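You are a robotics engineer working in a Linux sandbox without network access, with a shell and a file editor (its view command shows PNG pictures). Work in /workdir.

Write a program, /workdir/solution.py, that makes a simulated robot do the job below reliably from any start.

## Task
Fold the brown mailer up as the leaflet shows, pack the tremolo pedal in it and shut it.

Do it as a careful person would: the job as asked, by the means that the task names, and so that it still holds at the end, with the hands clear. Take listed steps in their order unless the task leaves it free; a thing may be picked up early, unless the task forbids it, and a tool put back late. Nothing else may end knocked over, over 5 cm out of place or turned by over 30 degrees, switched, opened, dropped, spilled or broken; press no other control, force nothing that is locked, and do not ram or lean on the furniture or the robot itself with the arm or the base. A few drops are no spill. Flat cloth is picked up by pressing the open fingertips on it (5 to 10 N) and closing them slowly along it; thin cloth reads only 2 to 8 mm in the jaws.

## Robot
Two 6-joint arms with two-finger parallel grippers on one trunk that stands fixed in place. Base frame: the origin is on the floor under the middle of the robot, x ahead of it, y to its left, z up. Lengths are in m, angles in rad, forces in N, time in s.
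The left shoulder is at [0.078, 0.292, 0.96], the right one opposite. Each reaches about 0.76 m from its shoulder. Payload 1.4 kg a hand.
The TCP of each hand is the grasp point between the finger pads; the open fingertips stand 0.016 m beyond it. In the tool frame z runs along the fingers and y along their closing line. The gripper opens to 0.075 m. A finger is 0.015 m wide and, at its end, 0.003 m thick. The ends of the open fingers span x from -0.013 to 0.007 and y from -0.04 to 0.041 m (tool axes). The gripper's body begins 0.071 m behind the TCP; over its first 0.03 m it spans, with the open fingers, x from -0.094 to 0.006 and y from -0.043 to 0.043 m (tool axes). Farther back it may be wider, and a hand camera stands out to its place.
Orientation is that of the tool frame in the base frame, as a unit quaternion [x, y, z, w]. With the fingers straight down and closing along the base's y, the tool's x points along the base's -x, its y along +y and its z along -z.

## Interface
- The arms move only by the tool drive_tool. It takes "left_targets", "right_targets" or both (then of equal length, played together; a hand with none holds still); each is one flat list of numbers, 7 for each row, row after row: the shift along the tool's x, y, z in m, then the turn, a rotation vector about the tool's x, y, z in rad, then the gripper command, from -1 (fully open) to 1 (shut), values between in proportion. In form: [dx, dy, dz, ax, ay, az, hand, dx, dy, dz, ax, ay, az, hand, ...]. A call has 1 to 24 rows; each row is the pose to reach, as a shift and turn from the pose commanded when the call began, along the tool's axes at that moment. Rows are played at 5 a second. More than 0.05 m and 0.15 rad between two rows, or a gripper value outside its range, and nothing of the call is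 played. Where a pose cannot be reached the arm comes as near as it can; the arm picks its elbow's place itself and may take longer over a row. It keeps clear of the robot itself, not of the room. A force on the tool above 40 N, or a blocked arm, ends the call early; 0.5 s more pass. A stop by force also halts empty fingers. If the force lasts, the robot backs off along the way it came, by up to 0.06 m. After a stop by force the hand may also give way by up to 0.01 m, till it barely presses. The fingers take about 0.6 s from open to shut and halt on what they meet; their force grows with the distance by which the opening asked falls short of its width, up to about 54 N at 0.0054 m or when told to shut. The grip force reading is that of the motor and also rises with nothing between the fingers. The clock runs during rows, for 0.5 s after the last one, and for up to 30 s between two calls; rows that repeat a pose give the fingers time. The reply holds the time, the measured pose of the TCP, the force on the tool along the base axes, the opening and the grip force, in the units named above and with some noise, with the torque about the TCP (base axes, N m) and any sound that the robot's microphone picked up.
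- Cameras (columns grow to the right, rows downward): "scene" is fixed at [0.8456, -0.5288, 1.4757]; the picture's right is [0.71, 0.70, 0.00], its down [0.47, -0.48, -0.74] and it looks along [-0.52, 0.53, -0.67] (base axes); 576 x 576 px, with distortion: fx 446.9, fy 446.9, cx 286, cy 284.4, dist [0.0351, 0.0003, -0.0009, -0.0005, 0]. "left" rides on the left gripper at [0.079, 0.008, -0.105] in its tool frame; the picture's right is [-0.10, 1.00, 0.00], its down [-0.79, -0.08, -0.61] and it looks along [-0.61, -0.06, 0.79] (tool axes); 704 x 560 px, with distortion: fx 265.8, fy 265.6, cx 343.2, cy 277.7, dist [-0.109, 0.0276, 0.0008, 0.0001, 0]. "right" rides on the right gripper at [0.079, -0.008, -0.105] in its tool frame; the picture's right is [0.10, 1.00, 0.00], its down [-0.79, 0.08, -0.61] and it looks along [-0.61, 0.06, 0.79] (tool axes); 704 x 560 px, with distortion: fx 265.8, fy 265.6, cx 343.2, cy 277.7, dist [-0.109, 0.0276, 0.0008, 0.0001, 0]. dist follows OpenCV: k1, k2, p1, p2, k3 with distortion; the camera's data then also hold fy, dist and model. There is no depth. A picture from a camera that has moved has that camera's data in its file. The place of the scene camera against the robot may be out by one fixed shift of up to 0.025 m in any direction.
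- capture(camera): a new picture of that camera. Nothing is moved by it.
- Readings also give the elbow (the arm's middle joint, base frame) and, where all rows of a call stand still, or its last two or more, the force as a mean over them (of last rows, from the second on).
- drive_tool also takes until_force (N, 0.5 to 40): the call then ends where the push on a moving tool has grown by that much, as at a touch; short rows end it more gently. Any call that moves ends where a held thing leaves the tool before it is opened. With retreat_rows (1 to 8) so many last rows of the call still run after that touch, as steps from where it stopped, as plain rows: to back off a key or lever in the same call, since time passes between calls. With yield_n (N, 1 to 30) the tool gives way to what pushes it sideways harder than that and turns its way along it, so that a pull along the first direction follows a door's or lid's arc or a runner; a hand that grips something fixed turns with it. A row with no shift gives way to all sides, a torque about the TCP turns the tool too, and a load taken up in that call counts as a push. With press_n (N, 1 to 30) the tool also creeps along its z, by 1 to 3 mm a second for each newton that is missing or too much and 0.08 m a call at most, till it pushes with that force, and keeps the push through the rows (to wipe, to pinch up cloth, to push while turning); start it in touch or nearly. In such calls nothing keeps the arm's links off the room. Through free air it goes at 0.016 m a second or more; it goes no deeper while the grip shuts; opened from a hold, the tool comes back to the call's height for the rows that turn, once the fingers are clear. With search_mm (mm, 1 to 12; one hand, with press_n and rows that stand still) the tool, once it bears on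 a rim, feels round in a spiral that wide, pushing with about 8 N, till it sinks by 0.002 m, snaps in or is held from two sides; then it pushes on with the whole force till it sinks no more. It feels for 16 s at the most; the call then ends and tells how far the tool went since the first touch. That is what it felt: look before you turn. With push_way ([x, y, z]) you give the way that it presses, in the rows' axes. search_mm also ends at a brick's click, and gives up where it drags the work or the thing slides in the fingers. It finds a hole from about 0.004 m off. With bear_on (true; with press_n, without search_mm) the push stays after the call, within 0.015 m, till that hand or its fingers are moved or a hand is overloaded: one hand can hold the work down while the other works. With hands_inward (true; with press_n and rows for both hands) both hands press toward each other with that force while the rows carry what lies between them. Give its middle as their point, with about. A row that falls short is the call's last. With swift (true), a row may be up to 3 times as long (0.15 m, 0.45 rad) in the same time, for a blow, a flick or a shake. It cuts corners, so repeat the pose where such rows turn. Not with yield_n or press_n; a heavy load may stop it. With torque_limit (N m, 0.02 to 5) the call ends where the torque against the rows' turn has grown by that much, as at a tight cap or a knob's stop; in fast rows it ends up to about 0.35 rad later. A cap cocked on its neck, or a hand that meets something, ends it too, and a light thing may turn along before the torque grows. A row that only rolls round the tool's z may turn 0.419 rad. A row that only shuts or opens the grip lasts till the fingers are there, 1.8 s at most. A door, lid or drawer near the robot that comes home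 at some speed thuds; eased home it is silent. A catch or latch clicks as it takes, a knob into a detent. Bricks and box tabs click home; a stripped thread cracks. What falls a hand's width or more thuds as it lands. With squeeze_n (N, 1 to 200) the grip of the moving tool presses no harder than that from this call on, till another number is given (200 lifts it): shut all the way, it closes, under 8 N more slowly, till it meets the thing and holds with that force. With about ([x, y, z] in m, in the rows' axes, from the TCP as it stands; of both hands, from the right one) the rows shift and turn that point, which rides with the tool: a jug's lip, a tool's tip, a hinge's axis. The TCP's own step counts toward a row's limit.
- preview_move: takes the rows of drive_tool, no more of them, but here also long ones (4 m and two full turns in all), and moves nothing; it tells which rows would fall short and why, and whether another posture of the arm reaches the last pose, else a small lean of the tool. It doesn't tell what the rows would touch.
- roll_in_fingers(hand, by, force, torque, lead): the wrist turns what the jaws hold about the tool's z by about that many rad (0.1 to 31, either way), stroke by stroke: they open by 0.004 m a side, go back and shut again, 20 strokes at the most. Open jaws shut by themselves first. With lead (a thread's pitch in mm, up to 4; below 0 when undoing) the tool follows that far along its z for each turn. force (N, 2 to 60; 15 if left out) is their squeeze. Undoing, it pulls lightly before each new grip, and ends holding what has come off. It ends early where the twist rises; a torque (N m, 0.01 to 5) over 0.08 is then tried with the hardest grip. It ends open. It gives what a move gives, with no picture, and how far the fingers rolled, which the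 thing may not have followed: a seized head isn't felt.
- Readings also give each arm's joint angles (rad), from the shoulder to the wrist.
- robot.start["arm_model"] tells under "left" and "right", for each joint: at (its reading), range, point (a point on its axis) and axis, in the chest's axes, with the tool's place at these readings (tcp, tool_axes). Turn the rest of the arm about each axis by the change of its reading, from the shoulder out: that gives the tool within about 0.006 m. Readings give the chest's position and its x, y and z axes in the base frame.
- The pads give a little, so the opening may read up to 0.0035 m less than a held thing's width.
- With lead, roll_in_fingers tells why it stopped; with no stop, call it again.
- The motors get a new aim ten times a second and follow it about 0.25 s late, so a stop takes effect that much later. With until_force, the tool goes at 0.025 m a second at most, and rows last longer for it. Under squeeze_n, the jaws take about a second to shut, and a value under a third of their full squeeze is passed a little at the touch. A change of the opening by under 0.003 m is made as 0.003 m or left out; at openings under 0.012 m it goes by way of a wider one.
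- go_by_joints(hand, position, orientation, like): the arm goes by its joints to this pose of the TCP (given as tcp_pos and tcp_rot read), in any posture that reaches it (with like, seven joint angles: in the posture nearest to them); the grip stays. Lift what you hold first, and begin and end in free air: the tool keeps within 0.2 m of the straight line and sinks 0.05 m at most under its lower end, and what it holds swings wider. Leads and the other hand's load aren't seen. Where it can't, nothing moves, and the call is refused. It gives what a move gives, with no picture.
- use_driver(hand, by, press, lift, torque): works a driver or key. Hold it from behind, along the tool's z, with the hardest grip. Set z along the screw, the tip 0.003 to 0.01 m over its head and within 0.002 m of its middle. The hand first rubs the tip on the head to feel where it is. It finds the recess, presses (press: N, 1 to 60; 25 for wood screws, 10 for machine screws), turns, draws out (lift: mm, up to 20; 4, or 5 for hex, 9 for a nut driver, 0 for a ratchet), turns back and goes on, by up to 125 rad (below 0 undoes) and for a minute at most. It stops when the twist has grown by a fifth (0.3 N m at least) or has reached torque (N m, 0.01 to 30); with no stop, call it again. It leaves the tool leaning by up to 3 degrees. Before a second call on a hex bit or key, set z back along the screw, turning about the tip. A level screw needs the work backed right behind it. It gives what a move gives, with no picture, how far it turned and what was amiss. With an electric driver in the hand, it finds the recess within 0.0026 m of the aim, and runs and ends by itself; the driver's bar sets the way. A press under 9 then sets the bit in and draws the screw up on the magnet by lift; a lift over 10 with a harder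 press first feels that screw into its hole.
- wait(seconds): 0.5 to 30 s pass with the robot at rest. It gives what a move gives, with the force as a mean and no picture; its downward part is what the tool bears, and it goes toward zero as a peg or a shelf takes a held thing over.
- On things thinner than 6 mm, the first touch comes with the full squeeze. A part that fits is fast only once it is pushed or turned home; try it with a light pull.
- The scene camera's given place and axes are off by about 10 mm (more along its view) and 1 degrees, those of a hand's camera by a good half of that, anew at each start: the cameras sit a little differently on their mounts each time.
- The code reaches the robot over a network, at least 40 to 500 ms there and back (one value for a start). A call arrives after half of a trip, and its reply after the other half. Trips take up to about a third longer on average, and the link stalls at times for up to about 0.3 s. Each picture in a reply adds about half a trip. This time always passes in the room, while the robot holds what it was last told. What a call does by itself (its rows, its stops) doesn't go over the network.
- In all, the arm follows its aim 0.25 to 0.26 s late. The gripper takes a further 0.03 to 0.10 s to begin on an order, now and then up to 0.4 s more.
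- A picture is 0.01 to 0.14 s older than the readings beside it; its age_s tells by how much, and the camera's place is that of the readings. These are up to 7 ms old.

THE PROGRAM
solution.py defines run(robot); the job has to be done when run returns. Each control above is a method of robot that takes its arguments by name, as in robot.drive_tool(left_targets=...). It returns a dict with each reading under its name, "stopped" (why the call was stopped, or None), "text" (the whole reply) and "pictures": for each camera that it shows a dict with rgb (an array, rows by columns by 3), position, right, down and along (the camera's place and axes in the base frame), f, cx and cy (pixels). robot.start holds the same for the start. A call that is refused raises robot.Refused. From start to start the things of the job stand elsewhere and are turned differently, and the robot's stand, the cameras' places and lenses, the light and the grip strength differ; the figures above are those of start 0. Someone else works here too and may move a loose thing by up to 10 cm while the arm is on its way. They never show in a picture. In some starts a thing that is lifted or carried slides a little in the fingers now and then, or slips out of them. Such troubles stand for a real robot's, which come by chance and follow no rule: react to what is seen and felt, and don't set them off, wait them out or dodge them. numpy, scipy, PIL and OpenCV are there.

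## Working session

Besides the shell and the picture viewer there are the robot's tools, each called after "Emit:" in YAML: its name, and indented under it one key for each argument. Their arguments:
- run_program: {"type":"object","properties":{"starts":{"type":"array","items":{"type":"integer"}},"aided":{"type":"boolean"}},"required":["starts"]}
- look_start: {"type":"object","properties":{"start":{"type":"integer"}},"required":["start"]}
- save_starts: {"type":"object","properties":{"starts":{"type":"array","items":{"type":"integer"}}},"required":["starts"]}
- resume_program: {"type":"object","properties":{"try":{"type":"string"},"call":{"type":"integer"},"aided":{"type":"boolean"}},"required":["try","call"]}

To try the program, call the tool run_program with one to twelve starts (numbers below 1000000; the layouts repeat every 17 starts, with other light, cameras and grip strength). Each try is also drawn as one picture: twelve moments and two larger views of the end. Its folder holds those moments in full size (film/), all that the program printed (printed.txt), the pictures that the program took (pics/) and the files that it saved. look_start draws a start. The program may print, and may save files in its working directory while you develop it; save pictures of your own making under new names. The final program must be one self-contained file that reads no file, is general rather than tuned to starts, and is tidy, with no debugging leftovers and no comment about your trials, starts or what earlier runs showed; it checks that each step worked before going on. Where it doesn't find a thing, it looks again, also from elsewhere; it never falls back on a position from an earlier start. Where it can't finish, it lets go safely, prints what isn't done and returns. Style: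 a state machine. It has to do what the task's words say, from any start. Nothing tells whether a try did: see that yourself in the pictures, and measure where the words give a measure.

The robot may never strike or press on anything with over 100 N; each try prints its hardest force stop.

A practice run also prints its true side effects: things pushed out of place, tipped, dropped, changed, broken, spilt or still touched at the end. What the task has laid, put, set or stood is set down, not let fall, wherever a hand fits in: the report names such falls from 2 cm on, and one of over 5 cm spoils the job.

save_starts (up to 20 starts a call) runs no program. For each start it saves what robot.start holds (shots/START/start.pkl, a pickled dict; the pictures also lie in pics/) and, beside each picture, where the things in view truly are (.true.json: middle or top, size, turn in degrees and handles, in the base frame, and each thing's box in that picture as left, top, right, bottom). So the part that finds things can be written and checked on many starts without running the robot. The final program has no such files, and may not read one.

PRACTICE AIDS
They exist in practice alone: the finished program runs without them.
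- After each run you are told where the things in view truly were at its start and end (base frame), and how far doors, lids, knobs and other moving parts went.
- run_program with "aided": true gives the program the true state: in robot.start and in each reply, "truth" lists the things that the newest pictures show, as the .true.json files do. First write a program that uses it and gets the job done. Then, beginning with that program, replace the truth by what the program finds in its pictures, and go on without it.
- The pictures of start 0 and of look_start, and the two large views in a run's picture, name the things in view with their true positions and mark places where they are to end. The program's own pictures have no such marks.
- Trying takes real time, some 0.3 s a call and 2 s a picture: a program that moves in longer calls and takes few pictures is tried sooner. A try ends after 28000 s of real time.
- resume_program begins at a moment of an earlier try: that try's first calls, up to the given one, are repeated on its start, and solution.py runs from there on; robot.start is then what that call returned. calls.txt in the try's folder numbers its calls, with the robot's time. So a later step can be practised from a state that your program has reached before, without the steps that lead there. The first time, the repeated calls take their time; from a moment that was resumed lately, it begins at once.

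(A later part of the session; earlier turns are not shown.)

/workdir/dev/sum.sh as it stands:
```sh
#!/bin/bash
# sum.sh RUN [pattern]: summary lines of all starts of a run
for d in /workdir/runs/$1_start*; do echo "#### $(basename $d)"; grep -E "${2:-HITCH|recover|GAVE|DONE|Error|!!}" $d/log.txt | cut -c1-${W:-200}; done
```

```bash
cd /workdir; cat dev/src/a_base.py
```

```text
import re
from collections import Counter
from contextlib import suppress
from dataclasses import dataclass
from itertools import product

import cv2
import numpy as np
from scipy.ndimage import map_coordinates
from scipy.optimize import least_squares
from scipy.spatial.transform import Rotation

LEFT, RIGHT = 1, -1
NAME = {LEFT: "left", RIGHT: "right"}
TABLE_Z = 740.0


class Hitch(Exception):
    """A step did not work, and may be tried again."""


# ---------------------------------------------------------------- poses

def rotation(vector):
    return cv2.Rodrigues(np.asarray(vector, float))[0]


def rotation_vector(R):
    return Rotation.from_matrix(R).as_rotvec()


def rx(degrees):
    return rotation([np.radians(degrees), 0, 0])


def ry(degrees):
    return rotation([0, np.radians(degrees), 0])


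def rz(degrees):
    return rotation([0, 0, np.radians(degrees)])


def pose(p=(0, 0, 0), R=np.eye(3)):
    T = np.eye(4)
    T[:3, :3], T[:3, 3] = R, p
    return T


def inverse(T):
    return pose(-T[:3, :3].T @ T[:3, 3], T[:3, :3].T)


def apply(T, points):
    return np.asarray(points, float) @ T[:3, :3].T + T[:3, 3]


def flat_pose(x, y, degrees):
    """A frame that lies on the table."""
    return pose([x, y, TABLE_Z], rz(degrees))


def heading(T):
    return np.degrees(np.arctan2(T[1, 0], T[0, 0]))


def nearest_rotation(R):
    u, _, vt = np.linalg.svd(R)
    return u @ vt


# ---------------------------------------------------------------- the mailer

CARD = 2.7
WALL_U, WALL_END, LID_END, TUCK_END = 46.4, 104.5, 194.0, 246.0
EAR_V, EAR_END, WING_V = 80.0, 123.0, 72.2
OUTER_V, TOP_V, INNER_V, SIDE_END = 83.3, 141.4, 148.0, 204.7
HEIGHT = WALL_END - WALL_U


@dataclass
class Panel:
    parent: object      # key of the panel that it hangs on
    hinge: tuple        # a point of its crease, in the flat blank
    axis: tuple         # the axis about which it folds
    outline: np.ndarray


def make_panels():
    def whole(half):
        half = np.array(half, float)
        return np.vstack([half, half[::-1] * [1, -1]])

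    notch = [(-WALL_END, 10.5), (-100.5, 9.7), (-97.1, 7.4), (-94.8, 4), (-94, 1)]
    tuck = [(TUCK_END, 48), (244.6, 55.5), (240.4, 62), (234.2, 66), (227, 67.5), (LID_END, 67.5)]
    ear = np.array([(50, EAR_V), (50, 120), (53, EAR_END), (86.3, EAR_END), (101.3, 98), (102, EAR_V)])
    wing = np.array([(107, WING_V), (110, 87), (117.6, 100), (130, 112), (145, 121.3), (169.2, 121.3),
                     (187.2, WING_V)])
    outer = np.array([(47.7, OUTER_V), (47.7, TOP_V), (-47.7, TOP_V), (-47.7, OUTER_V)])
    top = np.array([(43.5, TOP_V), (43.5, INNER_V), (-43.5, INNER_V), (-43.5, TOP_V)])
    inner = np.array([(43.5, INNER_V), (41, SIDE_END), (9, SIDE_END), (9, 207), (-9, 207), (-9, SIDE_END),
                      (-41, SIDE_END), (-43.5, INNER_V)])
    panels = {
        "base": Panel(None, (0, 0), (0, 0), whole([(WALL_U, OUTER_V), (-WALL_U, OUTER_V)])),
        "front": Panel("base", (-WALL_U, 0), (0, 1), whole([(-WALL_U, EAR_V), (-WALL_END, EAR_V)] + notch)),
        "back": Panel("base", (WALL_U, 0), (0, -1), whole([(WALL_END, EAR_V), (WALL_U, EAR_V)])),
        "lid": Panel("back", (WALL_END, 0), (0, -1), whole([(LID_END, WING_V), (WALL_END, WING_V)])),
        "tuck": Panel("lid", (LID_END, 0), (0, -1), whole(tuck)),
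    }
    for s in (LEFT, RIGHT):
        panels["front ear", s] = Panel("front", (0, s * EAR_V), (s, 0), ear * [-1, s])
        panels["back ear", s] = Panel("back", (0, s * EAR_V), (s, 0), ear * [1, s])
        panels["wing", s] = Panel("lid", (0, s * WING_V), (s, 0), wing * [1, s])
        panels["outer", s] = Panel("base", (0, s * OUTER_V), (s, 0), outer * [1, s])
        panels["top", s] = Panel(("outer", s), (0, s * TOP_V), (s, 0), top * [1, s])
        panels["inner", s] = Panel(("top", s), (0, s * INNER_V), (s, 0), inner * [1, s])
    return panels


PANELS = make_panels()
CREASES = [key for key, panel in PANELS.items() if panel.parent]


def panel_poses(angles):
    """For each panel, the motion that takes it from the flat blank to where these crease angles put it."""
    poses = {"base": np.eye(4)}
    for key, panel in PANELS.items():
        if panel.parent:
            R = rotation(np.radians(angles.get(key, 0.0)) * np.array([*panel.axis, 0]))
            hinge = np.array([*panel.hinge, CARD / 2])
            poses[key] = poses[panel.parent] @ pose(hinge - R @ hinge, R)
    return poses


# ---------------------------------------------------------------- the arms

TIP = pose([1, 0, 16])      # midway between the fingertips, in the tool frame
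OPEN = 75.0
COMPLIANCE = 1e-3 / np.array([240, 300, 250, 15, 13.5, 10])      # of the joints, rad per N mm
LINK_MASS = (1.47, 0.98, 0.47, 0.4, 0.7)
MOVING_JOINTS = [0, 1, 3, 4, 5, 6]
FINGER = ([(7, 3, 16), (-6, 3, 16), (-40, 11, -20), (10, 11, -20)],
          [(-40, 11, -20), (10, 11, -20), (15, 23, -55), (-90, 23, -55), (-90, 20, -46)])      # x, thickness, z


@dataclass
class Row:
    commanded: np.ndarray   # the pose that the arm is told
    goal: np.ndarray        # the pose that the fingertips are to take by it
    width: float
    force: np.ndarray       # what they are to exert
    contact: np.ndarray     # and where, in their own frame


class Arm:
    """Kinematics of one arm, with the corrections that take its readings to where it truly is."""

    def __init__(self, start, side):
        self.name = NAME[side]
        model = start["arm_model"][self.name]
        chest = pose(np.array(start["chest position"]) * 1000, nearest_rotation(np.array(start["chest axes"]).T))
        self.home = np.array(model["at"])[MOVING_JOINTS]
        self.limits = np.array(model["range"])[MOVING_JOINTS]
        self.points = apply(chest, np.array(model["point"])[MOVING_JOINTS] * 1000)
        axes = np.array(model["axis"])[MOVING_JOINTS] @ chest[:3, :3].T
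        self.axes = axes / np.linalg.norm(axes, axis=1)[:, None]
        self.tool = chest @ pose(np.array(model["tcp"]) * 1000, nearest_rotation(np.array(model["tool_axes"]).T))
        self.offset, self.sag = np.zeros(6), np.zeros(6)
        self.stand = np.eye(4)
        self.read(start)
        self.mount = inverse(self.reading) @ camera_place(start["pictures"][self.name])
        self.stay(OPEN)

    def read(self, reply):
        self.reading = pose(np.array(reply[self.name + "_tcp_pos"]) * 1000,
                            Rotation.from_quat(reply[self.name + "_tcp_rot"]).as_matrix())
        self.q = self.solve(self.reading, np.array(reply[self.name + "_joint angles"])[MOVING_JOINTS])[0]
        self.felt = np.array(reply[self.name + "_wrist_force"])
        self.opening = reply[self.name + "_width"] * 1000

    def stay(self, width=None):
        """Take the measured pose as the commanded one."""
        self.commanded = self.reading
        self.row = Row(self.reading, self.tip(), self.row.width if width is None else width, np.zeros(3), np.zeros(3))

    def chain(self, q):
        T, points, axes = np.eye(4), [], []
        for point, axis, angle in zip(self.points, self.axes, q - self.home):
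            points.append(apply(T, point))
            axes.append(T[:3, :3] @ axis)
            R = rotation(axis * angle)
            T = T @ pose(point - R @ point, R)
        return T @ self.tool, np.array(points), np.array(axes)

    def solve(self, target, q):
        """Joint angles near q for a pose of the tool, and the miss in mm that remains."""
        q = np.array(q, float)
        for _ in range(40):
            T, points, axes = self.chain(q)
            miss = np.r_[target[:3, 3] - T[:3, 3], 200 * rotation_vector(target[:3, :3] @ T[:3, :3].T)]
            if np.abs(miss).max() < 0.01:
                break
            J = np.vstack([np.cross(axes, T[:3, 3] - points).T, 200 * axes.T])
            step = np.linalg.solve(J.T @ J + 10 * np.eye(6), J.T @ miss)
            q += step * min(1, 0.4 / np.abs(step).max())
        return q, np.linalg.norm(miss)

    def weight_torques(self, q):
        T, points, axes = self.chain(q)
        centres = [*((points[1:4] + points[2:5]) / 2), points[5], apply(T, [-40, 0, -110])]
        torques = np.zeros(6)
        for link, (centre, mass) in enumerate(zip(centres, LINK_MASS), 2):
            torques[:link] += np.sum(np.cross(centre - points[:link], [0, 0, -9.81e-3 * mass]) * axes[:link], 1)
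        return torques

    def true_tool(self, q, torques=None):
        torques = self.weight_torques(q) if torques is None else torques
        return self.stand @ self.chain(q + self.offset + self.sag * torques)[0]

    def tip(self):
        return self.true_tool(self.q) @ TIP

    def lag(self):
        """The way from where the fingertips are to where they should be."""
        return self.row.goal[:3, 3] - self.tip()[:3, 3]

    def follows(self):
        return np.linalg.norm(self.lag()) < 14

    def joints_for(self, tip, q, force=np.zeros(3), contact=np.zeros(3)):
        """The joint angles to ask for so that the fingertips are at tip and push with force at contact."""
        q, miss = self.solve(inverse(self.stand) @ tip @ inverse(TIP), q)
        T, points, axes = self.chain(q)
        strain = COMPLIANCE * (np.cross(axes, apply(T @ TIP, contact) - points) @ force)
        return q - self.offset - self.sag * self.weight_torques(q) + strain, miss

    def parts(self):
        """Points round each convex part of the arm."""
        T = self.true_tool(self.q)
        parts = [[(x, y, z) for x in (-94, 12) for y in (-63, 63) for z in (-55, -85)]]
        for sign in (-1, 1):
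            parts += [[(x, sign * (self.opening / 2 + y * thickness), z) for x, thickness, z in piece for y in (0, 1)]
                      for piece in FINGER]
        parts = [apply(T, part) for part in parts]
        _, points, axes = self.chain(self.q + self.offset)
        centres = [apply(T, [-44, 0, -100])]
        for point, axis in zip(points[4:0:-1], axes[4:0:-1]):
            centres.append(point + axis * ((centres[-1] - point) @ axis))
        rods = [(a, b, 38) for a, b in zip(centres, centres[1:])]
        rods += [(centres[1] - 70 * axes[4], centres[1] + 70 * axes[4], 28), (*apply(T, [(0, 0, -130), (90, 0, -118)]), 14)]
        cube = np.array([(x, y, z) for x in (-1, 1) for y in (-1, 1) for z in (-1, 1)])
        return parts + [np.r_[a + size * cube, b + size * cube] for a, b, size in rods]

    def room_at(self, tip):
        """How far the tightest joint is from its end with the fingertips at that pose, in degrees."""
        q, miss = self.joints_for(tip, self.home)
        return np.degrees(np.minimum(q - self.limits[:, 0], self.limits[:, 1] - q).min()) - miss


def tilt(out=0, back=0, yaw=0, turn=0):
    """A hand's orientation: fingers down, turned by yaw, leant toward +u (back), then toward -v (out), turned again."""
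    return rz(turn) @ rx(out) @ ry(back) @ rz(yaw) @ np.diag([-1.0, 1, -1])


@dataclass
class Way:
    """A waypoint in the mailer's frame. What is left out stays as it is."""
    p: object = None        # where the working point of the fingers goes
    R: object = None
    width: float = None
    force: object = None    # what the fingers are to exert there
    finger: int = 0         # the working point is on the tip of this finger (along the tool's y), 0: between them
    x: float = 0.0          # and this far along the tip


class Body:
    """Moves the hands in the mailer's frame. Moves are written for its right side and mirrored for the left."""

    def __init__(self, robot):
        self.robot = robot
        self.arms = {side: Arm(robot.start, side) for side in (LEFT, RIGHT)}
        self.box = np.eye(4)
        self.side = RIGHT
        self.clicked = False
        self.adrift = False     # whether a stop has left the commanded poses uncertain

    @property
    def work(self):
        return self.arms[self.side]

    @property
    def hold(self):
        return self.arms[-self.side]

    def mirrored(self, T):
        flip = np.diag([1.0, -self.side, 1, 1])
        return flip @ T @ flip

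    def to_world(self, T):
        return self.box @ self.mirrored(T)

    def to_box(self, T):
        return self.mirrored(inverse(self.box) @ T)

    def box_vector(self, vector):
        return self.box[:3, :3].T @ vector * [1, -self.side, 1]

    def where(self, arm, finger=0, x=0.0):
        return apply(self.to_box(arm.tip()), [x, finger * arm.row.width / 2, 0])

    def call(self, name, **arguments):
        reply = getattr(self.robot, name)(**arguments)
        for arm in self.arms.values():
            if arm.name + "_tcp_pos" in reply:
                arm.read(reply)
        return reply

    def plan(self, arm, ways, step, turn):
        """The rows that take an arm through the waypoints."""
        rows, q, last = [], arm.q, arm.row
        mirror = np.array([1, -self.side, 1])
        for way in ways:
            T, force = self.to_box(last.goal), self.box_vector(last.force)
            R, width, push = (new if new is not None else old for new, old in
                              ((way.R, T[:3, :3]), (way.width, last.width), (way.force, force)))
            start = apply(T, [way.x, way.finger * last.width / 2, 0])
            shift = np.zeros(3) if way.p is None else np.array(way.p, float) - start
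            spin = rotation_vector(T[:3, :3].T @ R)
            contact = last.contact if way.p is None else np.array([way.x, way.finger * width / 2, 0]) * mirror
            count = int(np.ceil(max(np.linalg.norm(shift) / step, np.degrees(np.linalg.norm(spin)) / turn,
                                    np.linalg.norm(push - force) / 3,
                                    np.linalg.norm(contact - last.contact) * np.linalg.norm(force) / 250,
                                    abs(width - last.width) / (8 if way.finger else 25), 0.5)))
            for t in np.arange(1, count + 1) / count:
                opening = last.width + t * (width - last.width)
                R_t = T[:3, :3] @ rotation(t * spin)
                goal = self.to_world(pose(start + t * shift - R_t @ [way.x, way.finger * opening / 2, 0], R_t))
                row = Row(None, goal, opening, self.box[:3, :3] @ ((force + t * (push - force)) * mirror),
                          last.contact + t * (contact - last.contact))
                q, _ = arm.joints_for(goal, q, row.force, row.contact)
                row.commanded = arm.chain(q)[0]
                rows.append(row)
            last = rows[-1]
        return rows

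    def move(self, work=(), hold=(), step=25.0, turn=7.0, settle=0, **options):
        """Play waypoints for either hand or both."""
        plans = {arm: self.plan(arm, ways, step, turn) for arm, ways in ((self.work, work), (self.hold, hold)) if ways}
        steps = [{arm: rows[min(k, len(rows) - 1)] for arm, rows in plans.items()}
                 for k in range(max(map(len, plans.values())) + settle)]
        while steps:
            targets, done = first_call(steps)
            reply = self.call("drive_tool", **options,
                              **{arm.name + "_targets": numbers(arm, rows) for arm, rows in targets.items()})
            self.clicked |= "click" in reply["text"]
            trouble = reply["stopped"] or re.search(".*out of reach.*|$", reply["text"])[0]
            self.adrift |= bool(trouble)
            if "left the tool" in trouble:
                steps = steps[done[int(re.search(r"in row (\d+)", reply["text"])[1]) - 1] - 1:]
                for arm in self.arms.values():
                    arm.commanded = arm.reading
                steps = [{**{arm: arm.row for arm in self.arms.values()}, **step} for step in steps]
            elif trouble:
                for arm in self.arms.values() if reply["stopped"] else targets:
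                    arm.stay()
                raise Hitch(trouble)
            else:
                for arm, row in steps[done[-1] - 1].items():
                    arm.row, arm.commanded = row, row.commanded
                steps = steps[done[-1]:]

    def reset_commands(self):
        """With the hands in free air, tell the arms outright the poses that their moves are reckoned from."""
        for arm in self.arms.values():
            T = arm.commanded
            self.call("go_by_joints", hand=arm.name, position=(T[:3, 3] / 1000).tolist(),
                      orientation=Rotation.from_matrix(T[:3, :3]).as_quat().tolist(), like=np.insert(arm.q, 2, 0).tolist())
        self.adrift = False


def first_call(steps):
    """As many of the steps as fit into one call, cut into short enough rows; and the step that each row is of."""
    last = {arm: arm.commanded for arm in steps[0]}
    rows, done = {arm: [] for arm in last}, []
    for number, step in enumerate(steps, 1):
        changes = {arm: inverse(last[arm]) @ row.commanded for arm, row in step.items()}
        count = 1 + int(max(max(np.linalg.norm(T[:3, 3]) / 45, np.linalg.norm(rotation_vector(T[:3, :3])) / 0.14)
                            for T in changes.values()))
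        if len(done) + count > 24:
            break
        for arm, T in changes.items():
            rows[arm] += [(last[arm] @ pose(t * T[:3, 3], rotation(t * rotation_vector(T[:3, :3]))), step[arm].width)
                          for t in np.arange(1, count + 1) / count]
            last[arm] = step[arm].commanded
        done += [number] * count
    if not done:
        raise Hitch("a pose lies too far from the one before it")
    return rows, done


def numbers(arm, rows):
    """Poses and openings in the form that drive_tool takes."""
    changes = [(inverse(arm.commanded) @ T, width) for T, width in rows]
    return [float(n) for T, width in changes
            for n in (*T[:3, 3] / 1000, *rotation_vector(T[:3, :3]), 1 - 2 * width / OPEN)]
```

```bash
cd /workdir; cat dev/src/b_teyes.py dev/src/c_handling.py
```

```text
# ---------------------------------------------------------------- keeping track of the mailer and the pedal

TABLE = flat_pose(0, 0, 0)
FLAT_PLACE = flat_pose(390, 55, 9)     # where both hands reach all parts of the flat blank
VIEWS = [((0, -170, 130), tilt(15)), ((-10, -135, 95), tilt(52)), ((-50, -135, 100), tilt(30, -32, 20)),
         ((-50, -130, 100), tilt(5, -25, 70)), ((-30, -135, 95), tilt(38, -10, 100, -15)),
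         ((-20, -140, 110), tilt(42, 0, 145, -40)), ((50, -135, 115), tilt(12, -5, 130)),
         ((20, -135, 120), tilt(10, 0, 80)), ((30, -140, 110), tilt(35, 8, 25))]
LOOKOUTS = [((0, -175, 115), tilt(12)), ((-30, -170, 120), tilt(38, 0, 90)), ((0, -200, 200), tilt(15, -10))]
PEDAL_VIEWS = [(500, -140, 190), (430, -230, 170), (520, -230, 190), (450, -60, 240)]
PLACE_SPREAD = {"x": 8, "y": 8, "turn": 3}


def gap(A, B):
    """How far two frames on the table are apart, in mm and in degrees."""
    T = inverse(A) @ B
    return np.hypot(*T[:2, 3]), abs(heading(T))


def near(A, B, distance, turn):
    return np.all(np.array(gap(A, B)) < (distance, turn))


def best_of(sightings):
    return max(sightings, key=lambda sighting: sighting.hits * sighting.share)


class Eyes(Body):
    """Calibrates arms and cameras on the flat blank, and keeps track of the mailer and the pedal."""

    def __init__(self, robot):
        super().__init__(robot)
        self.scene_place = camera_place(robot.start["pictures"]["scene"])
        self.given = [arm.mount for arm in self.arms.values()] + [self.scene_place]
        self.mailer = {**pose_state(FLAT_PLACE), **dict.fromkeys(CREASES, 0.0)}
        self.locked = set()     # creases that can't move any more
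        self.expected = {}      # the angles of those that have been worked on since the last look, if all went well
        self.calibrated = False
        self.pedal = {"x": 540, "y": -100, "turn": 0}

    def picture(self, arm=None, play=(1.0, 0.25)):
        """A picture by that hand's camera, or else by the scene camera."""
        name = arm.name if arm else "scene"
        data = self.call("capture", camera=name)["pictures"][name]
        return Picture(data, arm.true_tool(arm.q) @ arm.mount if arm else self.scene_place, play,
                       [part for each in self.arms.values() for part in each.parts()])

    def take_view(self, p, R):
        """Take the working hand to this pose, and the other to its mirror image."""
        flip = np.diag([1, -1, 1])
        self.move([Way(p, R, 0)], [Way(flip @ p, flip @ R @ flip, 0)], step=35, turn=7.5, settle=2)

    def register(self, picture, state):
        """Find the flat blank in one picture, and the camera's place against it."""
        def refine(guess):
            guess = climb(merit_of([picture], MAILER, guess), guess, {"x": 16, "y": 16, "turn": 6})
            return fit([picture], MAILER, guess, {})

        sighting = refine(state)
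        if not sighting.good(120, 0.8):
            sighting = best_of([sighting, *map(refine, sweep([picture], MAILER, state, 195, range(0, 360, 15))[:4])])
        return sighting if sighting.good(100, 0.75) else None

    def calibrate(self, views):
        """Look at the flat blank from several poses, and work out how arms and cameras differ from their readings."""
        self.box, self.side = FLAT_PLACE, RIGHT
        seen = []
        for p, R in views:
            self.take_view(p, R)
            for arm in [*self.arms.values(), None][:3 if all(view[0] for view in seen) else 2]:
                sighting = self.register(self.picture(arm, (15, 3)), self.mailer)
                if sighting:
                    self.mailer = sighting.state
                    noise = sighting.covariance + np.diag(np.repeat([0.6, 0.003], 3) ** 2)
                    seen.append((arm, arm and arm.q, inverse(state_pose(sighting.state)) @ sighting.places[0],
                                 np.linalg.inv(np.linalg.cholesky(noise))))
        if min(sum(view[0] is arm for view in seen) for arm in self.arms.values()) < 0.6 * len(views):
            raise Hitch("the flat mailer was not seen well enough")
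        self.adjust(seen)

    def adjust(self, seen):
        """Fit the corrections of arms and cameras, and the blank's place, to these views of it."""
        arm_scales = np.r_[[0.04] * 6, 0, 0.001, 0.003, 0.005, 0.005, 0.002, 3, 3, 3, 6, 6, 12, 0.01, 0.01, 0.01]
        scales = np.r_[arm_scales, arm_scales, 15, 15, 20, 0.02, 0.02, 0.02, 200, 200, 50]
        start, loads = self.mailer, [arm and arm.weight_torques(q) for arm, q, _, _ in seen]

        def misfits(x):
            x = x * scales
            for arm, mount, own in zip(self.arms.values(), self.given, x[:42].reshape(2, -1)):
                arm.offset, arm.sag, arm.stand, arm.mount = own[:6], own[6:12], pose(own[12:15]), nudged(mount, own[15:])
            self.scene_place = nudged(self.given[2], x[42:48])
            self.mailer = {**start, **{key: start[key] + change for key, change in zip(PLACE_SPREAD, x[48:])}}
            result = []
            for (arm, q, place, weight), load in zip(seen, loads):
                camera = arm.true_tool(q, load) @ arm.mount if arm else self.scene_place
                T = inverse(state_pose(self.mailer) @ place) @ camera
                result.append(weight @ np.r_[T[:3, 3], rotation_vector(T[:3, :3])])
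            return np.array(result)

        def softened(x):
            misfit = misfits(x)
            return np.r_[(misfit / (1 + np.sum(misfit ** 2, 1, keepdims=True) / 20) ** 0.25).ravel(), x]

        misfit = np.linalg.norm(misfits(least_squares(softened, np.zeros(len(scales)), max_nfev=6).x), axis=1)
        for arm in self.arms.values():
            arm.stay()
        self.box = state_pose(self.mailer)
        if np.mean(misfit > 7) > 0.12:
            raise Hitch("the views of the mailer don't agree")
        self.calibrated = True

    def look(self):
        """Measure the mailer's place and creases."""
        before, expected = self.mailer, self.expected
        guesses = [{**before, **{key: before[key] + part * (angle - before[key]) for key, angle in expected.items()}}
                   for part in ((1, 0.5, 0) if expected else (1,))]

        def measure(guesses):
            merit = merit_of(pictures, MAILER, guesses[0])
            states = [climb(merit, guess, {**PLACE_SPREAD, **dict.fromkeys(expected, 12)}) for guess in guesses]
            state = max(states, key=lambda state: merit(state) + 0.008 * (state is states[0]))
            return fit(pictures, MAILER, state, {**PLACE_SPREAD, **{key: 8 if key in expected else 2.5
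                                                                    for key in CREASES if key not in self.locked}})

        free = [arm for arm in self.arms.values() if not arm.row.force.any()]
        pictures = [self.picture(arm) for arm in [*free, None][:2]]
        sighting = measure(guesses)
        if not sighting.good(100, 0.8):
            pictures += [self.picture()] if len(free) == 2 else []
            sighting = measure(guesses + [state for guess in guesses
                                          for state in sweep(pictures, MAILER, guess, 135, range(-90, 91, 15))[:2]])
        if not sighting.good(80, 0.6):
            raise Hitch("the mailer was not found")
        self.mailer, self.box, self.expected = sighting.state, state_pose(sighting.state), {}

    def station(self):
        """The mailer's frame, or the place that is meant for it if it lies far from there."""
        frame = state_pose(self.mailer)
        return frame if near(frame, FLAT_PLACE, 80, 20) else FLAT_PLACE

    def look_around(self):
        """Look for the mailer with both hands, from one place after another."""
        for p, R in LOOKOUTS:
            self.box = self.station()
            self.take_view(p, R)
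            with suppress(Hitch):
                return self.look()
        raise Hitch("the mailer was not found")

    def spot_pedal(self):
        """A picture by the right hand's camera if it shows the pedal on the table, whose place is then noted."""
        pictures = [self.picture(self.arms[RIGHT], (2.0, 0.4))]
        merit = merit_of(pictures, PEDAL, self.pedal)
        sightings = [fit(pictures, PEDAL, climb(merit, guess, {"x": 8, "y": 8, "turn": 10}), PLACE_SPREAD)
                     for guess in (self.pedal, *sweep(pictures, PEDAL, self.pedal, 240, range(0, 180, 20))[:4])]
        states = [sighting.state for sighting in sightings
                  if sighting.good(40, 0.5) and merit_of(pictures, PEDAL, sighting.state)(sighting.state) > 0.2]
        if states:
            found, turn = max(states, key=merit), self.pedal["turn"]
            self.pedal = {**found, "turn": turn + (found["turn"] - turn + 90) % 180 - 90}
            return pictures[0]

    def find_pedal(self):
        """Look for the pedal from one place after another; gives the picture that shows it."""
        self.box, self.side = TABLE, RIGHT
        for p in PEDAL_VIEWS:
            self.move([Way(p, tilt(5, -15), 0)], settle=1)
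            picture = self.spot_pedal()
            if picture:
                return picture
        raise Hitch("the pedal was not found")

    def pedal_in_box(self):
        """Look into the box with the right hand's camera."""
        self.box, self.side = state_pose(self.mailer), RIGHT
        self.move([Way([-15, -75, 135], tilt(20, 0, 90))], settle=1)
        picture = self.picture(self.work)
        top = [(u, v, 35) for u in range(-36, 37, 4) for v in range(-70, 71, 4)]
        seen = np.mean(picture.sample(PEDAL, picture.project(apply(self.box, top))) > 0.9)
        self.move([Way([-20, -170, 120], tilt(32, 0, 90))], settle=1)
        return seen > 0.14
# ---------------------------------------------------------------- moving the pedal and the flat blank

GRIP = np.array([0, 0, 19])     # of the fingertips, in the pedal's frame
PACKING_LEANS = (32, 40, 22, 12)


def slant(R):
    """The way up and back along the fingers, for each mm of height."""
    return np.r_[-R[:2, 2] / max(-R[2, 2], 0.95), 1]


def in_the_way(pedal):
    """Whether the pedal lies where the mailer is folded."""
    corners = apply(state_pose(pedal), [(x, y, 0) for x in (-22, 22) for y in (-47, 47)])
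    return corners[:, 0].min() < 555 or corners[:, 1].max() > -90


class Handling(Eyes):
    """Takes and sets down the pedal, and slides the flat blank."""

    def __init__(self, robot):
        super().__init__(robot)
        self.taken_from = None      # the pedal's frame and the hand's lean in it, while it is held

    def rest(self):
        """Take the hands to the sides of the mailer."""
        self.box = self.station()
        self.move([Way([0, -175, 115], tilt(12))], [Way([0, 175, 115], tilt(-12))], settle=1)
        if self.adrift:
            self.reset_commands()

    def choose_grasp(self):
        """The pedal's frame, either way round, with the hand's lean along it and across it that suits the arm best."""
        def merit(grasp):
            frame, along, across = grasp
            R = tilt(along, across, 90)
            room = min(self.arms[RIGHT].room_at(frame @ pose(GRIP + height * slant(R), R)) for height in (0, 70))
            return min(room, 12) - 0.4 * abs(across) - 0.05 * abs(along - 32) - 3 * (along not in PACKING_LEANS)

        return max(((state_pose(self.pedal) @ pose(R=rz(flip)), along, across) for flip in (0, 180)
                    for along in (*PACKING_LEANS, 48, 0) for across in (0, -10, 10, -18, 18)), key=merit)

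    def take_pedal(self):
        """Pick the pedal up by its long sides; tells whether it is held in a way that suits the box."""
        self.side = RIGHT
        for _ in range(4):
            self.box, along, across = self.choose_grasp()
            R, seen = tilt(along, across, 90), state_pose(self.pedal)
            self.move([Way(GRIP + 70 * slant(R), R, 72)], settle=1)
            if not self.spot_pedal():
                raise Hitch("the pedal is no longer where it was seen")
            if near(seen, state_pose(self.pedal), 12, 12):
                break
        else:
            raise Hitch("the pedal does not lie still")
        self.box = state_pose(self.pedal) @ inverse(seen) @ self.box
        self.move([Way(GRIP + 45 * slant(R), R)])
        self.move([Way(GRIP)], step=6, until_force=15)
        self.move([Way(width=0), Way(), Way()])
        self.taken_from = self.box, along
        self.carry([Way(GRIP + [0, 0, 18], force=[0, 0, 1.5])], step=10)
        return along in PACKING_LEANS and not across

    def carry(self, ways, **options):
        self.move(ways, **options)
        if not 38 < self.work.opening < 49:
            self.taken_from = None
            raise Hitch("the pedal is not in the hand")

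    def put_pedal(self, frame, along):
        self.box, R = frame, tilt(along, 0, 90)
        self.carry([Way(GRIP + [0, 0, 18], R)], step=18)
        self.carry([Way(GRIP, force=[0, 0, -1])], step=6, settle=1)
        self.taken_from, self.pedal = None, pose_state(frame)
        self.move([Way(width=68, force=[0, 0, 0]), Way(), Way(), Way(GRIP + 70 * slant(R))], step=15)

    def park_pedal(self, picture):
        """Set the held pedal on bare table beside the work, with its length toward the right shoulder."""
        footprint = [(x, y, 0) for x in range(-45, 46, 10) for y in range(-60, 61, 10)]

        def cost(frame):
            pixels = picture.project(apply(frame, footprint))
            taken = (picture.sample(MAILER, pixels) > -0.5) & (picture.sample(PEDAL, pixels) < 0)
            return 600 * taken.mean() + np.hypot(frame[0, 3] - 620, frame[1, 3] + 175)

        frame = min((flat_pose(x, y, -78) for x in (610, 620, 630) for y in range(-205, -124, 10)), key=cost)
        self.put_pedal(frame, max(self.taken_from[1], 32))

    def slide_blank(self):
        """Press on the flat blank with both hands, and slide it toward the place where it is folded."""
        start = self.box
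        shift, turn = (FLAT_PLACE - start)[:2, 3], heading(inverse(start) @ FLAT_PLACE)
        part = 1 if abs(turn) < 45 else 0.5
        count = int(part * (np.linalg.norm(shift) + 3 * abs(turn)) / 25) + 2
        path = [flat_pose(*(start[:2, 3] + t * shift), heading(start) + t * turn) for t in np.linspace(0, part, count)]

        def options(side):
            """Tracks of points to press on, with the hand's lean and the room that the arm has."""
            for u, v in ((25, 115), (30, 162), (25, 50), (75, 100), (150, 50)):
                track = np.array([apply(inverse(TABLE) @ frame, [u, side * v, CARD]) for frame in path])
                x, y, _ = track.T
                space = min(x.min() - 220, 520 - x.max(), 800 - (x + y).max()) / 3
                for R in (tilt(-side * 8, 0, -side * 70), tilt(-side * 22, -12, -side * 90)):
                    yield track, R, min(space, *(self.arms[side].room_at(TABLE @ pose(p, R))
                                                 for p in (track[0] + [0, 0, 70], track[count // 2], track[-1])))

        def merit(pair):
            (right, _, right_room), (left, _, left_room) = pair
            return (min(right_room, 20) + min(left_room, 20) + min((left - right)[:, 1].min() - 180, 0) / 3
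                    + np.linalg.norm(left[0] - right[0]) / 100)

        tracks, leans, _ = zip(*max(product(options(RIGHT), options(LEFT)), key=merit))
        self.box, self.side, self.mailer = TABLE, RIGHT, {**self.mailer, **pose_state(path[-1])}
        arms, press = (self.work, self.hold), np.array([0, 0, -11])
        self.move(*[[Way(track[0] + [0, 0, 45], R, 0)] for track, R in zip(tracks, leans)])
        self.move(*[[Way(track[0] + [0, 0, 6]), Way(track[0], force=0.6 * press)] for track in tracks], step=15, settle=1)
        tracks = [track - [0, 0, arm.lag()[2]] for track, arm in zip(tracks, arms)]
        drags = [2 * (track[1] - track[0]) / max(np.linalg.norm(track[1] - track[0]), 4) for track in tracks]
        for k in (*range(1, count), -1, -1):
            self.move(*[[Way(track[k], force=press + drag)] for track, drag in zip(tracks, drags)], step=12, settle=1)
            drags = [np.clip(drag + 0.2 * arm.lag(), [-6, -6, 0], [6, 6, 0]) for drag, arm in zip(drags, arms)]
        self.move(*[[Way(force=0.7 * press), Way(force=[0, 0, 0]), Way(track[-1] + [0, 0, 70])] for track in tracks], step=15)
```

```bash
cd /workdir; W=230 dev/sum.sh 087 "HITCH|recover|GAVE|DONE|Error|!! .*(stop|short)|in box"
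```

```text
#### 087_start44
   !! stopped in row 1 (right hand): the held thing left the tool; the commanded pose is now the measured one
!!!! HITCH start front wall the front wall did not come up
== recovered call 194 t=363 wall=825 lw20 B73 lbe-17 rbe-17 F19
!!!! HITCH start front wall the front wall was missed
== recovered call 208 t=398 wall=888 lw20 B75 lbe-16 rbe-16 F19
!!!! HITCH start front wall the front wall was missed
== recovered call 222 t=433 wall=943 lw20 B76 lbe-16 rbe-16 F19
!!!! HITCH start front wall the front wall was missed
== recovered call 236 t=468 wall=994 lw20 B78 lbe-16 rbe-16 F19
GAVE UP
#### 087_start51
   !! stopped in row 8 (right hand): the held thing left the tool; the commanded pose is now the measured one
   in box False 0.02 true [194.0, -192.0, 16.0] (103, 0)
   in box True 0.51 true [-2.0, -1.0, 19.0] (176, 0)
   !! stopped in row 7 (right hand): the held thing left the tool; the commanded pose is now the measured one
DONE
#### 087_start52
!!!! HITCH start front wall the front wall did not come up
== recovered call 188 t=401 wall=876 lbe-15 lw20 B74 F37 rbe-15
!!!! HITCH start front wall the front wall was missed
== recovered call 202 t=440 wall=940 lbe-15 lw20 B76 F37 rbe-15
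!!!! HITCH start front wall the front wall was missed
== recovered call 216 t=478 wall=999 lbe-15 lw20 B77 F37 rbe-15
!!!! HITCH start front wall the front wall was missed
== recovered call 230 t=516 wall=1054 lbe-15 lw20 B78 F37 rbe-15
GAVE UP
#### 087_start53
   !! left hand out of reach, approached as far as the arm can: row 2 (row 2: joint 4 at its end (1 is at the shoulder); short by 0.016 m and 0.087 rad)
!!!! HITCH back wall left hand out of reach, approached as far as the arm can: row 2 (row 2: joint 4 at its end (1 is at the shoulder); short by 0.016 m and 0.087 rad)
   !! left hand out of reach, approached as far as the arm can: row 3 (row 3: joint 4 at its end (1 is at the shoulder); short by 0.007 m and 0.0 rad)
   !! left hand out of reach, approached as far as the arm can: row 4 (row 4: joint 4 at its end (1 is at the shoulder); short by 0.012 m and 0.0 rad)
   !! left hand out of reach, approached as far as the arm can: row 3 (row 3: joint 4 at its end (1 is at the shoulder); short by 0.007 m and 0.0 rad)
GAVE UP
#### 087_start54
   !! stopped in row 4 (left hand): the held thing left the tool; the commanded pose is now the measured one
   in box False 0.07 true [192.0, -200.0, 16.0] (101, 0)
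   in box True 0.39 true [-1.0, 1.0, 19.0] (179, 0)
   !! stopped in row 7 (right hand): the held thing left the tool; the commanded pose is now the measured one
DONE
#### 087_start55
   !! stopped in row 4 (left hand): the held thing left the tool; the commanded pose is now the measured one
   in box False 0.00 true [179.0, -191.0, 16.0] (117, 0)
   in box True 0.42 true [-2.0, 3.0, 19.0] (176, 0)
   !! stopped in row 7 (right hand): the held thing left the tool; the commanded pose is now the measured one
!!!! HITCH lid the lid did not stay shut
== recovered call 361 t=776 wall=2138 lt83 lo90 li96 lbe89 lfe89 lw90 B91 F89 L91 rfe89 rbe89 T88 ro90 rt85 ri94 rw90
!!!! HITCH lid the lid stands half open
== recovered call 371 t=787 wall=2158 lt83 lo90 li96 lbe89 lfe89 lw90 B91 F89 L91 rfe89 rbe89 T88 ro90 rt85 ri94 rw90
!!!! HITCH lid the lid stands half open
== recovered call 381 t=798 wall=2177 lt83 lo90 li96 lbe89 lfe89 lw90 B91 F89 L91 rfe89 rbe89 T88 ro90 rt85 ri94 rw90
!!!! HITCH lid the lid stands half open
== recovered call 391 t=810 wall=2197 lt83 lo90 li96 lbe89 lfe89 lw90 B91 F89 L91 rfe89 rbe89 T88 ro90 rt85 ri94 rw90
GAVE UP
#### 087_start56
!!!! HITCH survey the views of the mailer don't agree
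== recovered call 19 t=29 wall=65 
   !! stopped in row 4 (right hand): the held thing left the tool; the commanded pose is now the measured one
   !! stopped in row 4 (left hand): the held thing left the tool; the commanded pose is now the measured one
   in box False 0.02 true [194.0, -181.0, 16.0] (102, 0)
   in box True 0.34 true [-2.0, -1.0, 19.0] (176, 0)
   !! stopped in row 7 (right hand): the held thing left the tool; the commanded pose is now the measured one
DONE
#### 087_start57
!!!! HITCH survey the flat mailer was not seen well enough
== recovered call 19 t=28 wall=73 
!!!! HITCH open way the wing did not come up
== recovered call 151 t=240 wall=561 
!!!! HITCH open way the wing did not come up
== recovered call 229 t=369 wall=835 
!!!! HITCH open way the wing did not come up
== recovered call 316 t=515 wall=1122 
!!!! HITCH open way the wing did not come up
== recovered call 394 t=642 wall=1388 
GAVE UP
#### 087_start58
   !! stopped in row 4 (left hand): the held thing left the tool; the commanded pose is now the measured one
   in box False 0.11 true [196.0, -195.0, 16.0] (102, 0)
   in box True 0.45 true [-1.0, 3.0, 19.0] (177, 0)
   !! stopped in row 7 (right hand): the held thing left the tool; the commanded pose is now the measured one
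DONE
#### 087_start59
   !! stopped in row 9 (right hand): the force on the tool changed by as much as was asked; the commanded pose now lies on the row's line, as far along as the tool got
!!!! HITCH clear pedal stopped in row 9 (right hand): the force on the tool changed by as much as was asked; the commanded pose now lies on the row's line, as far along as the tool got
== recovered call 31 t=53 wall=128 
   !! stopped in row 8 (right hand): the held thing left the tool; the commanded pose is now the measured one
   !! stopped in row 4 (right hand): the held thing left the tool; the commanded pose is now the measured one
   in box False 0.06 true [196.0, -196.0, 16.0] (-78, 0)
   in box True 0.43 true [-2.0, 2.0, 19.0] (-7, 0)
   !! stopped in row 7 (right hand): the held thing left the tool; the commanded pose is now the measured one
   !! stopped in row 5 (right hand): the held thing left the tool; the commanded pose is now the measured one
DONE
#### 087_start60
   !! stopped in row 8 (right hand): the held thing left the tool; the commanded pose is now the measured one
   !! stopped in row 3 (right hand): the held thing left the tool; the commanded pose is now the measured one
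   !! stopped in row 3 (left hand): the held thing left the tool; the commanded pose is now the measured one
   in box False 0.07 true [196.0, -201.0, 16.0] (-78, 0)
   in box True 0.47 true [-1.0, 0.0, 19.0] (-6, 0)
DONE
#### 087_start62
   !! stopped in row 1 (left hand): the held thing left the tool; the commanded pose is now the measured one
   in box False 0.07 true [189.0, -191.0, 16.0] (101, 0)
   in box True 0.43 true [-3.0, 0.0, 19.0] (176, 0)
   !! stopped in row 7 (right hand): the held thing left the tool; the commanded pose is now the measured one
DONE
```

```bash
cd /workdir; cat dev/harness.py; grep -n "== back wall" runs/087_start44/log.txt
```

```text
"development harness: truth instead of perception, checkpoints, logs"
import sys,glob,pickle,os,types,json,time,traceback
sys.path.insert(0,'/workdir/dev')
import numpy as np
def load():
    m=types.ModuleType('sol'); sys.modules['sol']=m
    src='\n\n'.join(open(f).read() for f in sorted(glob.glob('/workdir/dev/src/*.py')))
    open('/workdir/tmp/sol_all.py','w').write(src)
    exec(compile(src,'/workdir/tmp/sol_all.py','exec'),m.__dict__); return m
S=load()
LAST={}; _fit=S.fit; _ls=S.least_squares
def fit(*a): LAST['fit']=_fit(*a); return LAST['fit']
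S.fit=fit
def ls(f,*a,**k): r=_ls(f,*a,**k); LAST['misfit']=np.linalg.norm(r.fun[:-len(r.x)].reshape(-1,6),axis=1); return r
S.least_squares=ls
KEY={'front wall':'front','back wall':'back','lid':'lid','tuck flap':'tuck'}; SH={'front':'F','back':'B','lid':'L','tuck':'T'}
for s,n in ((1,'left'),(-1,'right')):
    for a,k,c in (('front ear','front ear','fe'),('back ear','back ear','be'),('outer wall','outer','o'),('wall top','top','t'),('inner wall','inner','i'),('lid wing','wing','w')):
        KEY[n+' '+a]=(k,s); SH[k,s]=n[0]+c
class Dev(S.Job):
    gauge=np.eye(4); npic=0
    def setup(s,robot):
        s.log=open('log.txt','w'); s.texts=open('texts.txt','w'); s.trace=[]; s.verbose=True; s.looks=[]; s.pedals=[]; s.shots=[]; s.npic=0; s.wall=time.time()
    def absorb(s,r):
        if not r.get('truth'): return
        s.seen=set()
        for t in r['truth']:
            if t['name']=='brown mailer': s.rawbox=S.flat_pose(t['centre'][0]*1000,t['centre'][1]*1000,t['yaw']+90); s.tbox=s.gauge@s.rawbox; s.ttilt=(t['tilt'],t['centre'][2]*1000-741)
            elif t['name']=='tremolo pedal': s.tpedal=t
            elif t['name'][13:] in KEY: s.tang[KEY[t['name'][13:]]]=t['now']; s.seen.add(KEY[t['name'][13:]])
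    def call(s,name,**a):
        r=super().call(name,**a); s.ncall+=1; s.absorb(r); s.grasp={n:r.get(n+'_grasp_force',0) for n in ('left','right')}; s.time=r.get('time',s.time)
        odd=[l for l in r['text'].split('\n') if any(w in l for w in ('sound','heard','short','stopped','click'))]
        print(s.ncall,r['text'],file=s.texts)
        if odd: s.say('   !!',' | '.join(odd)[:260])
        return r
    def say(s,*a): print(*a,file=s.log); s.log.flush()
    def plan(s,arm,ways,step,turn):
        rows=super().plan(arm,ways,step,turn); s.last[arm.name]=(ways[-1],rows); return rows
    fine=0
    def move(s,work=(),hold=(),**k):
        if s.fine==1 and work and not hold and len(work)>1:
            for w in work: ok=s.move1([w],**k)
            return ok
        return s.move1(work,hold,**k)
    def move1(s,work=(),hold=(),**k):
        s.last={}; a0=dict(s.tang); ok=super().move(work,hold,**k)
        f=sys._getframe(2); o='%d %s:'%(s.ncall,f.f_code.co_name[:10])
        for arm in (s.work,s.hold):
            if arm.name in s.last:
                if s.grasp[arm.name]>2 and arm.opening>1: o+=' g%.0f'%s.grasp[arm.name]
                w=s.last[arm.name][0]; o+=' %s%s F%s w%.0f'%(arm.name[0].upper(),np.round(s.where(arm,w.finger,w.x)).astype(int).tolist(),np.round(s.box_vector(arm.felt)).astype(int).tolist(),arm.opening)
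        D=S.inverse(S.state_pose(s.mailer) if hasattr(s,'mailer') else s.box)@s.tbox; e=np.round([D[0,3],D[1,3],S.heading(D),*s.ttilt]).astype(int)
        if np.abs(e).max()>1: o+=' box%s'%e.tolist()
        o+=' '+' '.join('%s%d'%(SH[k],round(v)) for k,v in s.tang.items() if abs(v-s.shown.get(k,0))>(0.9 if s.fine else 2.5))
        s.shown.update({k:v for k,v in s.tang.items() if abs(v-s.shown.get(k,0))>(0.9 if s.fine else 2.5)})
        s.trace.append(dict(call=s.ncall,tag=f.f_code.co_name,rows={n:[(r.commanded,r.width,r.goal) for r in v[1]] for n,v in s.last.items()},now={a.name:(a.q,a.row.width,a.tip()) for a in s.arms.values()},box=s.tbox,a0=a0,a1=dict(s.tang)))
        if s.verbose: s.say(o.replace(', ',','))
        return ok
    def picture(s,arm=None,play=(1.0,0.25)):
        p=super().picture(arm,play); s.npic+=1; s.lastpic=p
        s.shots.append((s.npic,arm.name if arm else 'scene',p.place,play,[part for e in s.arms.values() for part in e.parts()])); return p
    def look(s):
        s.shots=[]; before=dict(s.mailer); expected=dict(s.expected); t=time.process_time(); ok=False
        try: super().look(); ok=True
        finally:
            s.looks.append(dict(tag=sys._getframe(1).f_code.co_name,shots=s.shots,before=before,expected=expected,locked=set(s.locked),truth={**S.pose_state(s.tbox),**s.tang},found=dict(s.mailer),ok=ok)); s.shots=[]
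            if not ok: s.say('   look#%d FAILED %d %.2f'%(len(s.looks)-1,LAST['fit'].hits,LAST['fit'].share))
            if ok: s.say('   look#%d'%(len(s.looks)-1),'%d %.2f'%(LAST['fit'].hits,LAST['fit'].share),'err',err(s),' '.join('%s%d/%d'%(SH[k],round(s.mailer[k]),round(v)) for k,v in s.tang.items() if abs(v-s.mailer[k])>3 or k in (expected or {})),'%.1fs'%(time.process_time()-t))
    def adjust(s,seen):
        t=time.process_time()
        try: super().adjust(seen)
        finally:
            s.gauge=S.state_pose(s.mailer)@S.inverse(s.rawbox); s.tbox=s.gauge@s.rawbox
            s.say('   calib n%d misfit %.1f max %.1f gauge'%(len(seen),LAST['misfit'].mean(),LAST['misfit'].max()),np.round([*(s.tbox-s.rawbox)[:2,3],S.heading(s.gauge)],1).tolist(),'at',np.round([s.mailer[k] for k in('x','y','turn')]).tolist(),'%.0fs'%(time.process_time()-t))
    def spot_pedal(s):
        s.shots=[]; before=dict(s.pedal); ok=super().spot_pedal(); t=getattr(s,'tpedal',None)
        s.pedals.append(dict(shots=s.shots,before=before,truth=t,gauge=s.gauge))
        if t:
            D=S.inverse(s.gauge@S.flat_pose(t['centre'][0]*1000,t['centre'][1]*1000,t['yaw']-90))@S.state_pose(s.pedal)
            s.say('   pedal',bool(ok),'true',t['centre'],t['yaw'],'tilt',t.get('tilt'),'err',np.round([D[0,3],D[1,3],(S.heading(D)+90)%180-90],1).tolist())
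        return ok
    def pedal_in_box(s):
        r=super().pedal_in_box(); p=s.lastpic; top=[(u,v,35) for u in range(-36,37,4) for v in range(-70,71,4)]; t=getattr(s,'tpedal',None)
        s.say('   in box',r,'%.2f'%np.mean(p.sample(S.PEDAL,p.project(S.apply(s.box,top)))>0.3),'true',t and np.round(S.apply(S.inverse(s.rawbox),np.array(t['centre'])*1000)).tolist(),t and (round(t['yaw']+90-S.heading(s.rawbox)),t.get('tilt'))); return r
    def choose_grasp(s):
        g=super().choose_grasp(); s.say('   grasp',round(S.heading(g[0])),g[1:]); return g
    def snap(s,*cams):
        for c in cams: s.call('capture',camera=c)
    def checkpoint(s,name):
        s.call('wait',seconds=0.5)
        s.say('== %s call %d t=%.0f wall=%.0f'%(name,s.ncall,s.time,time.time()-s.wall),' '.join('%s%d'%(SH[k],round(v)) for k,v in s.tang.items() if abs(v)>2))
        d={k:v for k,v in s.__dict__.items() if k not in('robot','log','trace','texts','looks','shots','pedals','lastpic')}
        pickle.dump(d,open('/workdir/tmp/ck/%s.pkl'%ckname(s.lastreply()),'wb'))
    def lastreply(s): return dict(time=s.time,left_tcp_pos=s.arms[1].reading[:3,3]/1000)
    def finish(s):
        pickle.dump((s.arms,s.trace),open('trace.pkl','wb')); pickle.dump(s.looks,open('looks.pkl','wb')); pickle.dump(s.pedals,open('pedals.pkl','wb'))
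def ckname(r): return '%.1f_%d_%d'%(r['time'],round(r['left_tcp_pos'][0]*1e4),round(r['left_tcp_pos'][1]*1e4))
def nearest_ck(r):
    want=np.array([float(x) for x in ckname(r).split('_')]); best=None
    for f in sorted(glob.glob('/workdir/tmp/ck/*.pkl'),key=os.path.getmtime,reverse=True):
        d=np.abs(np.array([float(x) for x in os.path.basename(f)[:-4].split('_')])-want)@[20,1,1]
        if best is None or d<best[0]-1e-6: best=(d,f)
    if best[0]>6: print('checkpoint far',best,want)
    return best[1]
class Aided(Dev):
    def locate(s,*a,**k): s.box=s.tbox.copy(); s.angles={**dict(back=79,front=60),**{k:v for k,v in s.tang.items() if not(isinstance(s.robot,object) and type(s.robot).__name__=='Fake')}}
def make(robot,cls=Aided,cal='004_start15'):
    if robot.start['time']>0:
        j=cls.__new__(cls); j.__dict__.update(pickle.load(open(nearest_ck(robot.start),'rb'))); j.robot=robot
    else:
        j=cls(robot); j.ncall=0; j.tang={}; j.shown={}; j.time=0; j.absorb(robot.start)
        if cal:
            C=pickle.load(open('/workdir/tmp/cal.pkl','rb'))
            for a in j.arms.values():
                x=C[cal,a.name][0]; a.offset=x[:6]; a.sag=x[15:21]; a.stand=S.pose([x[12]*1000,x[13]*1000,0],S.rotation([0,0,x[14]])); a.stay()
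            j.locate()
    j.setup(robot); return j
def play(robot,steps,**k):
    j=make(robot,**k)
    try:
        for st in steps:
            name,*args=st if isinstance(st,tuple) else (st,)
            if callable(name): name(j); continue
            getattr(j,name)(*args); j.checkpoint(name+str([a for a in args if np.isscalar(a)] or ''))
    finally: j.finish()
    return j
def err(j,state=None,T=None):
    D=S.inverse(j.tbox)@(S.state_pose(state or j.mailer) if T is None else T); return np.round([D[0,3],D[1,3],S.heading(D)],1).tolist()

def go(robot,state=None,until=None,tries=2,before=None,fine=()):
    j=make(robot,cls=Dev,cal=None); state=state or getattr(j,'next','survey'); hitches=S.Counter()
    try:
        if before: before(j)
        while state and state!=until:
            j.side,method,following,again=S.STATES[state]; j.fine=2 if state in fine or fine=='all' else 0
            try:
                getattr(j,method)(); j.next=following; j.checkpoint(state); state=following
            except (S.Hitch,robot.Refused) as h:
                j.say('!!!! HITCH',state,str(h)[:200]); hitches[state]+=1
                ok=j.recover()
                j.next=again; j.checkpoint('recovered' if ok else 'NOT RECOVERED')
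                if hitches[state]>=tries or not ok: j.say('GAVE UP'); break
                state=again
        if not state: j.say('DONE')
    except Exception: j.say(traceback.format_exc()); raise
    finally: j.finish()
    return j
131:== back wall call 171 t=314 wall=739 lw21 B89 lbe-22 rbe-22
```

```bash
cd /workdir; awk '/== back wall/{p=1} p{print} /== recovered call 208/{exit}' runs/087_start44/log.txt | cut -c1-250
```

```text
== back wall call 171 t=314 wall=739 lw21 B89 lbe-22 rbe-22
172 lift_front: R[-111,-41,67] F[-1,0,1] w36 L[8,13,179] F[-1,1,-1] w0 
173 lift_front: L[146,15,152] F[-2,1,1] w0 box[7,1,-1,22,21] B78
174 lift_front: R[-85,-40,31] F[0,0,0] w12 box[10,2,-1,10,10] B69 lbe-16 rbe-15
175 lift_front: L[-9,128,181] F[1,-2,0] w0 box[10,1,-1,9,9] 
176 lift_front: g58 R[-85,-42,31] F[1,1,3] w3 box[9,-1,-1,0,0] B71 F31
177 lift_front: R[-39,-45,36] F[0,0,0] w0 box[62,-4,-1,0,1] F19
   !! stopped in row 1 (right hand): the held thing left the tool; the commanded pose is now the measured one
179 lift_front: R[-69,-43,35] F[1,1,-1] w0 box[62,-4,-1,0,0] 
180 lift_front: R[-68,-119,101] F[1,0,0] w36 box[46,-20,6,0,0] 
181 rest: R[1,-175,115] F[-1,0,0] w36 L[1,176,116] F[-2,0,0] w0 box[46,-20,6,0,0] 
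   look#11 441 0.97 err [-0.8, -0.1, 0.5] B74/73 F19/19 2.4s
!!!! HITCH start front wall the front wall did not come up
186 withdraw: L[-22,-199,116] F[-1,0,1] w0 
187 withdraw: L[-22,-199,116] F[-1,0,0] w0 
188 withdraw: R[-61,-149,115] F[0,0,0] w36 
189 withdraw: R[-59,-176,115] F[0,0,-1] w36 
190 rest: R[1,-175,117] F[-2,0,0] w36 L[0,176,115] F[0,-1,1] w0 
191 take_view: R[0,-175,115] F[3,0,0] w0 L[0,176,115] F[0,-1,1] w0 
   look#12 518 0.96 err [-0.5, -0.6, 0.5]  1.0s
== recovered call 194 t=363 wall=825 lw20 B73 lbe-17 rbe-17 F19
195 lift_front: R[-111,-42,68] F[1,-1,1] w36 L[56,16,183] F[-1,1,0] w0 
196 lift_front: L[152,15,148] F[-3,1,-2] w0 box[4,1,-1,20,19] 
197 lift_front: R[-86,-43,31] F[0,-1,1] w12 box[9,0,0,19,18] 
198 lift_front: L[-11,131,179] F[2,-1,2] w0 box[7,0,0,12,11] 
199 lift_front: R[-101,-52,12] F[0,0,1] w0 box[6,0,1,0,1] B75
!!!! HITCH start front wall the front wall was missed
200 withdraw: L[-11,-131,179] F[1,0,0] w0 box[6,0,1,0,1] 
201 withdraw: L[-10,-175,180] F[1,0,0] w0 box[6,0,1,0,1] 
202 withdraw: R[-85,-44,30] F[-1,-1,-1] w0 box[14,3,0,4,4] 
203 withdraw: R[-59,-176,115] F[-1,0,1] w0 box[14,3,0,0,1] 
204 rest: R[0,-176,116] F[0,0,1] w0 L[1,176,116] F[-2,0,0] w0 box[14,3,0,0,1] 
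205 take_view: R[0,-176,115] F[0,0,0] w0 L[1,176,116] F[-1,-1,-1] w0 box[14,3,0,0,1] 
   look#13 476 0.96 err [-0.2, 0.2, 0.9] B76/75 F19/19 2.5s
== recovered call 208 t=398 wall=888 lw20 B75 lbe-16 rbe-16 F19
```

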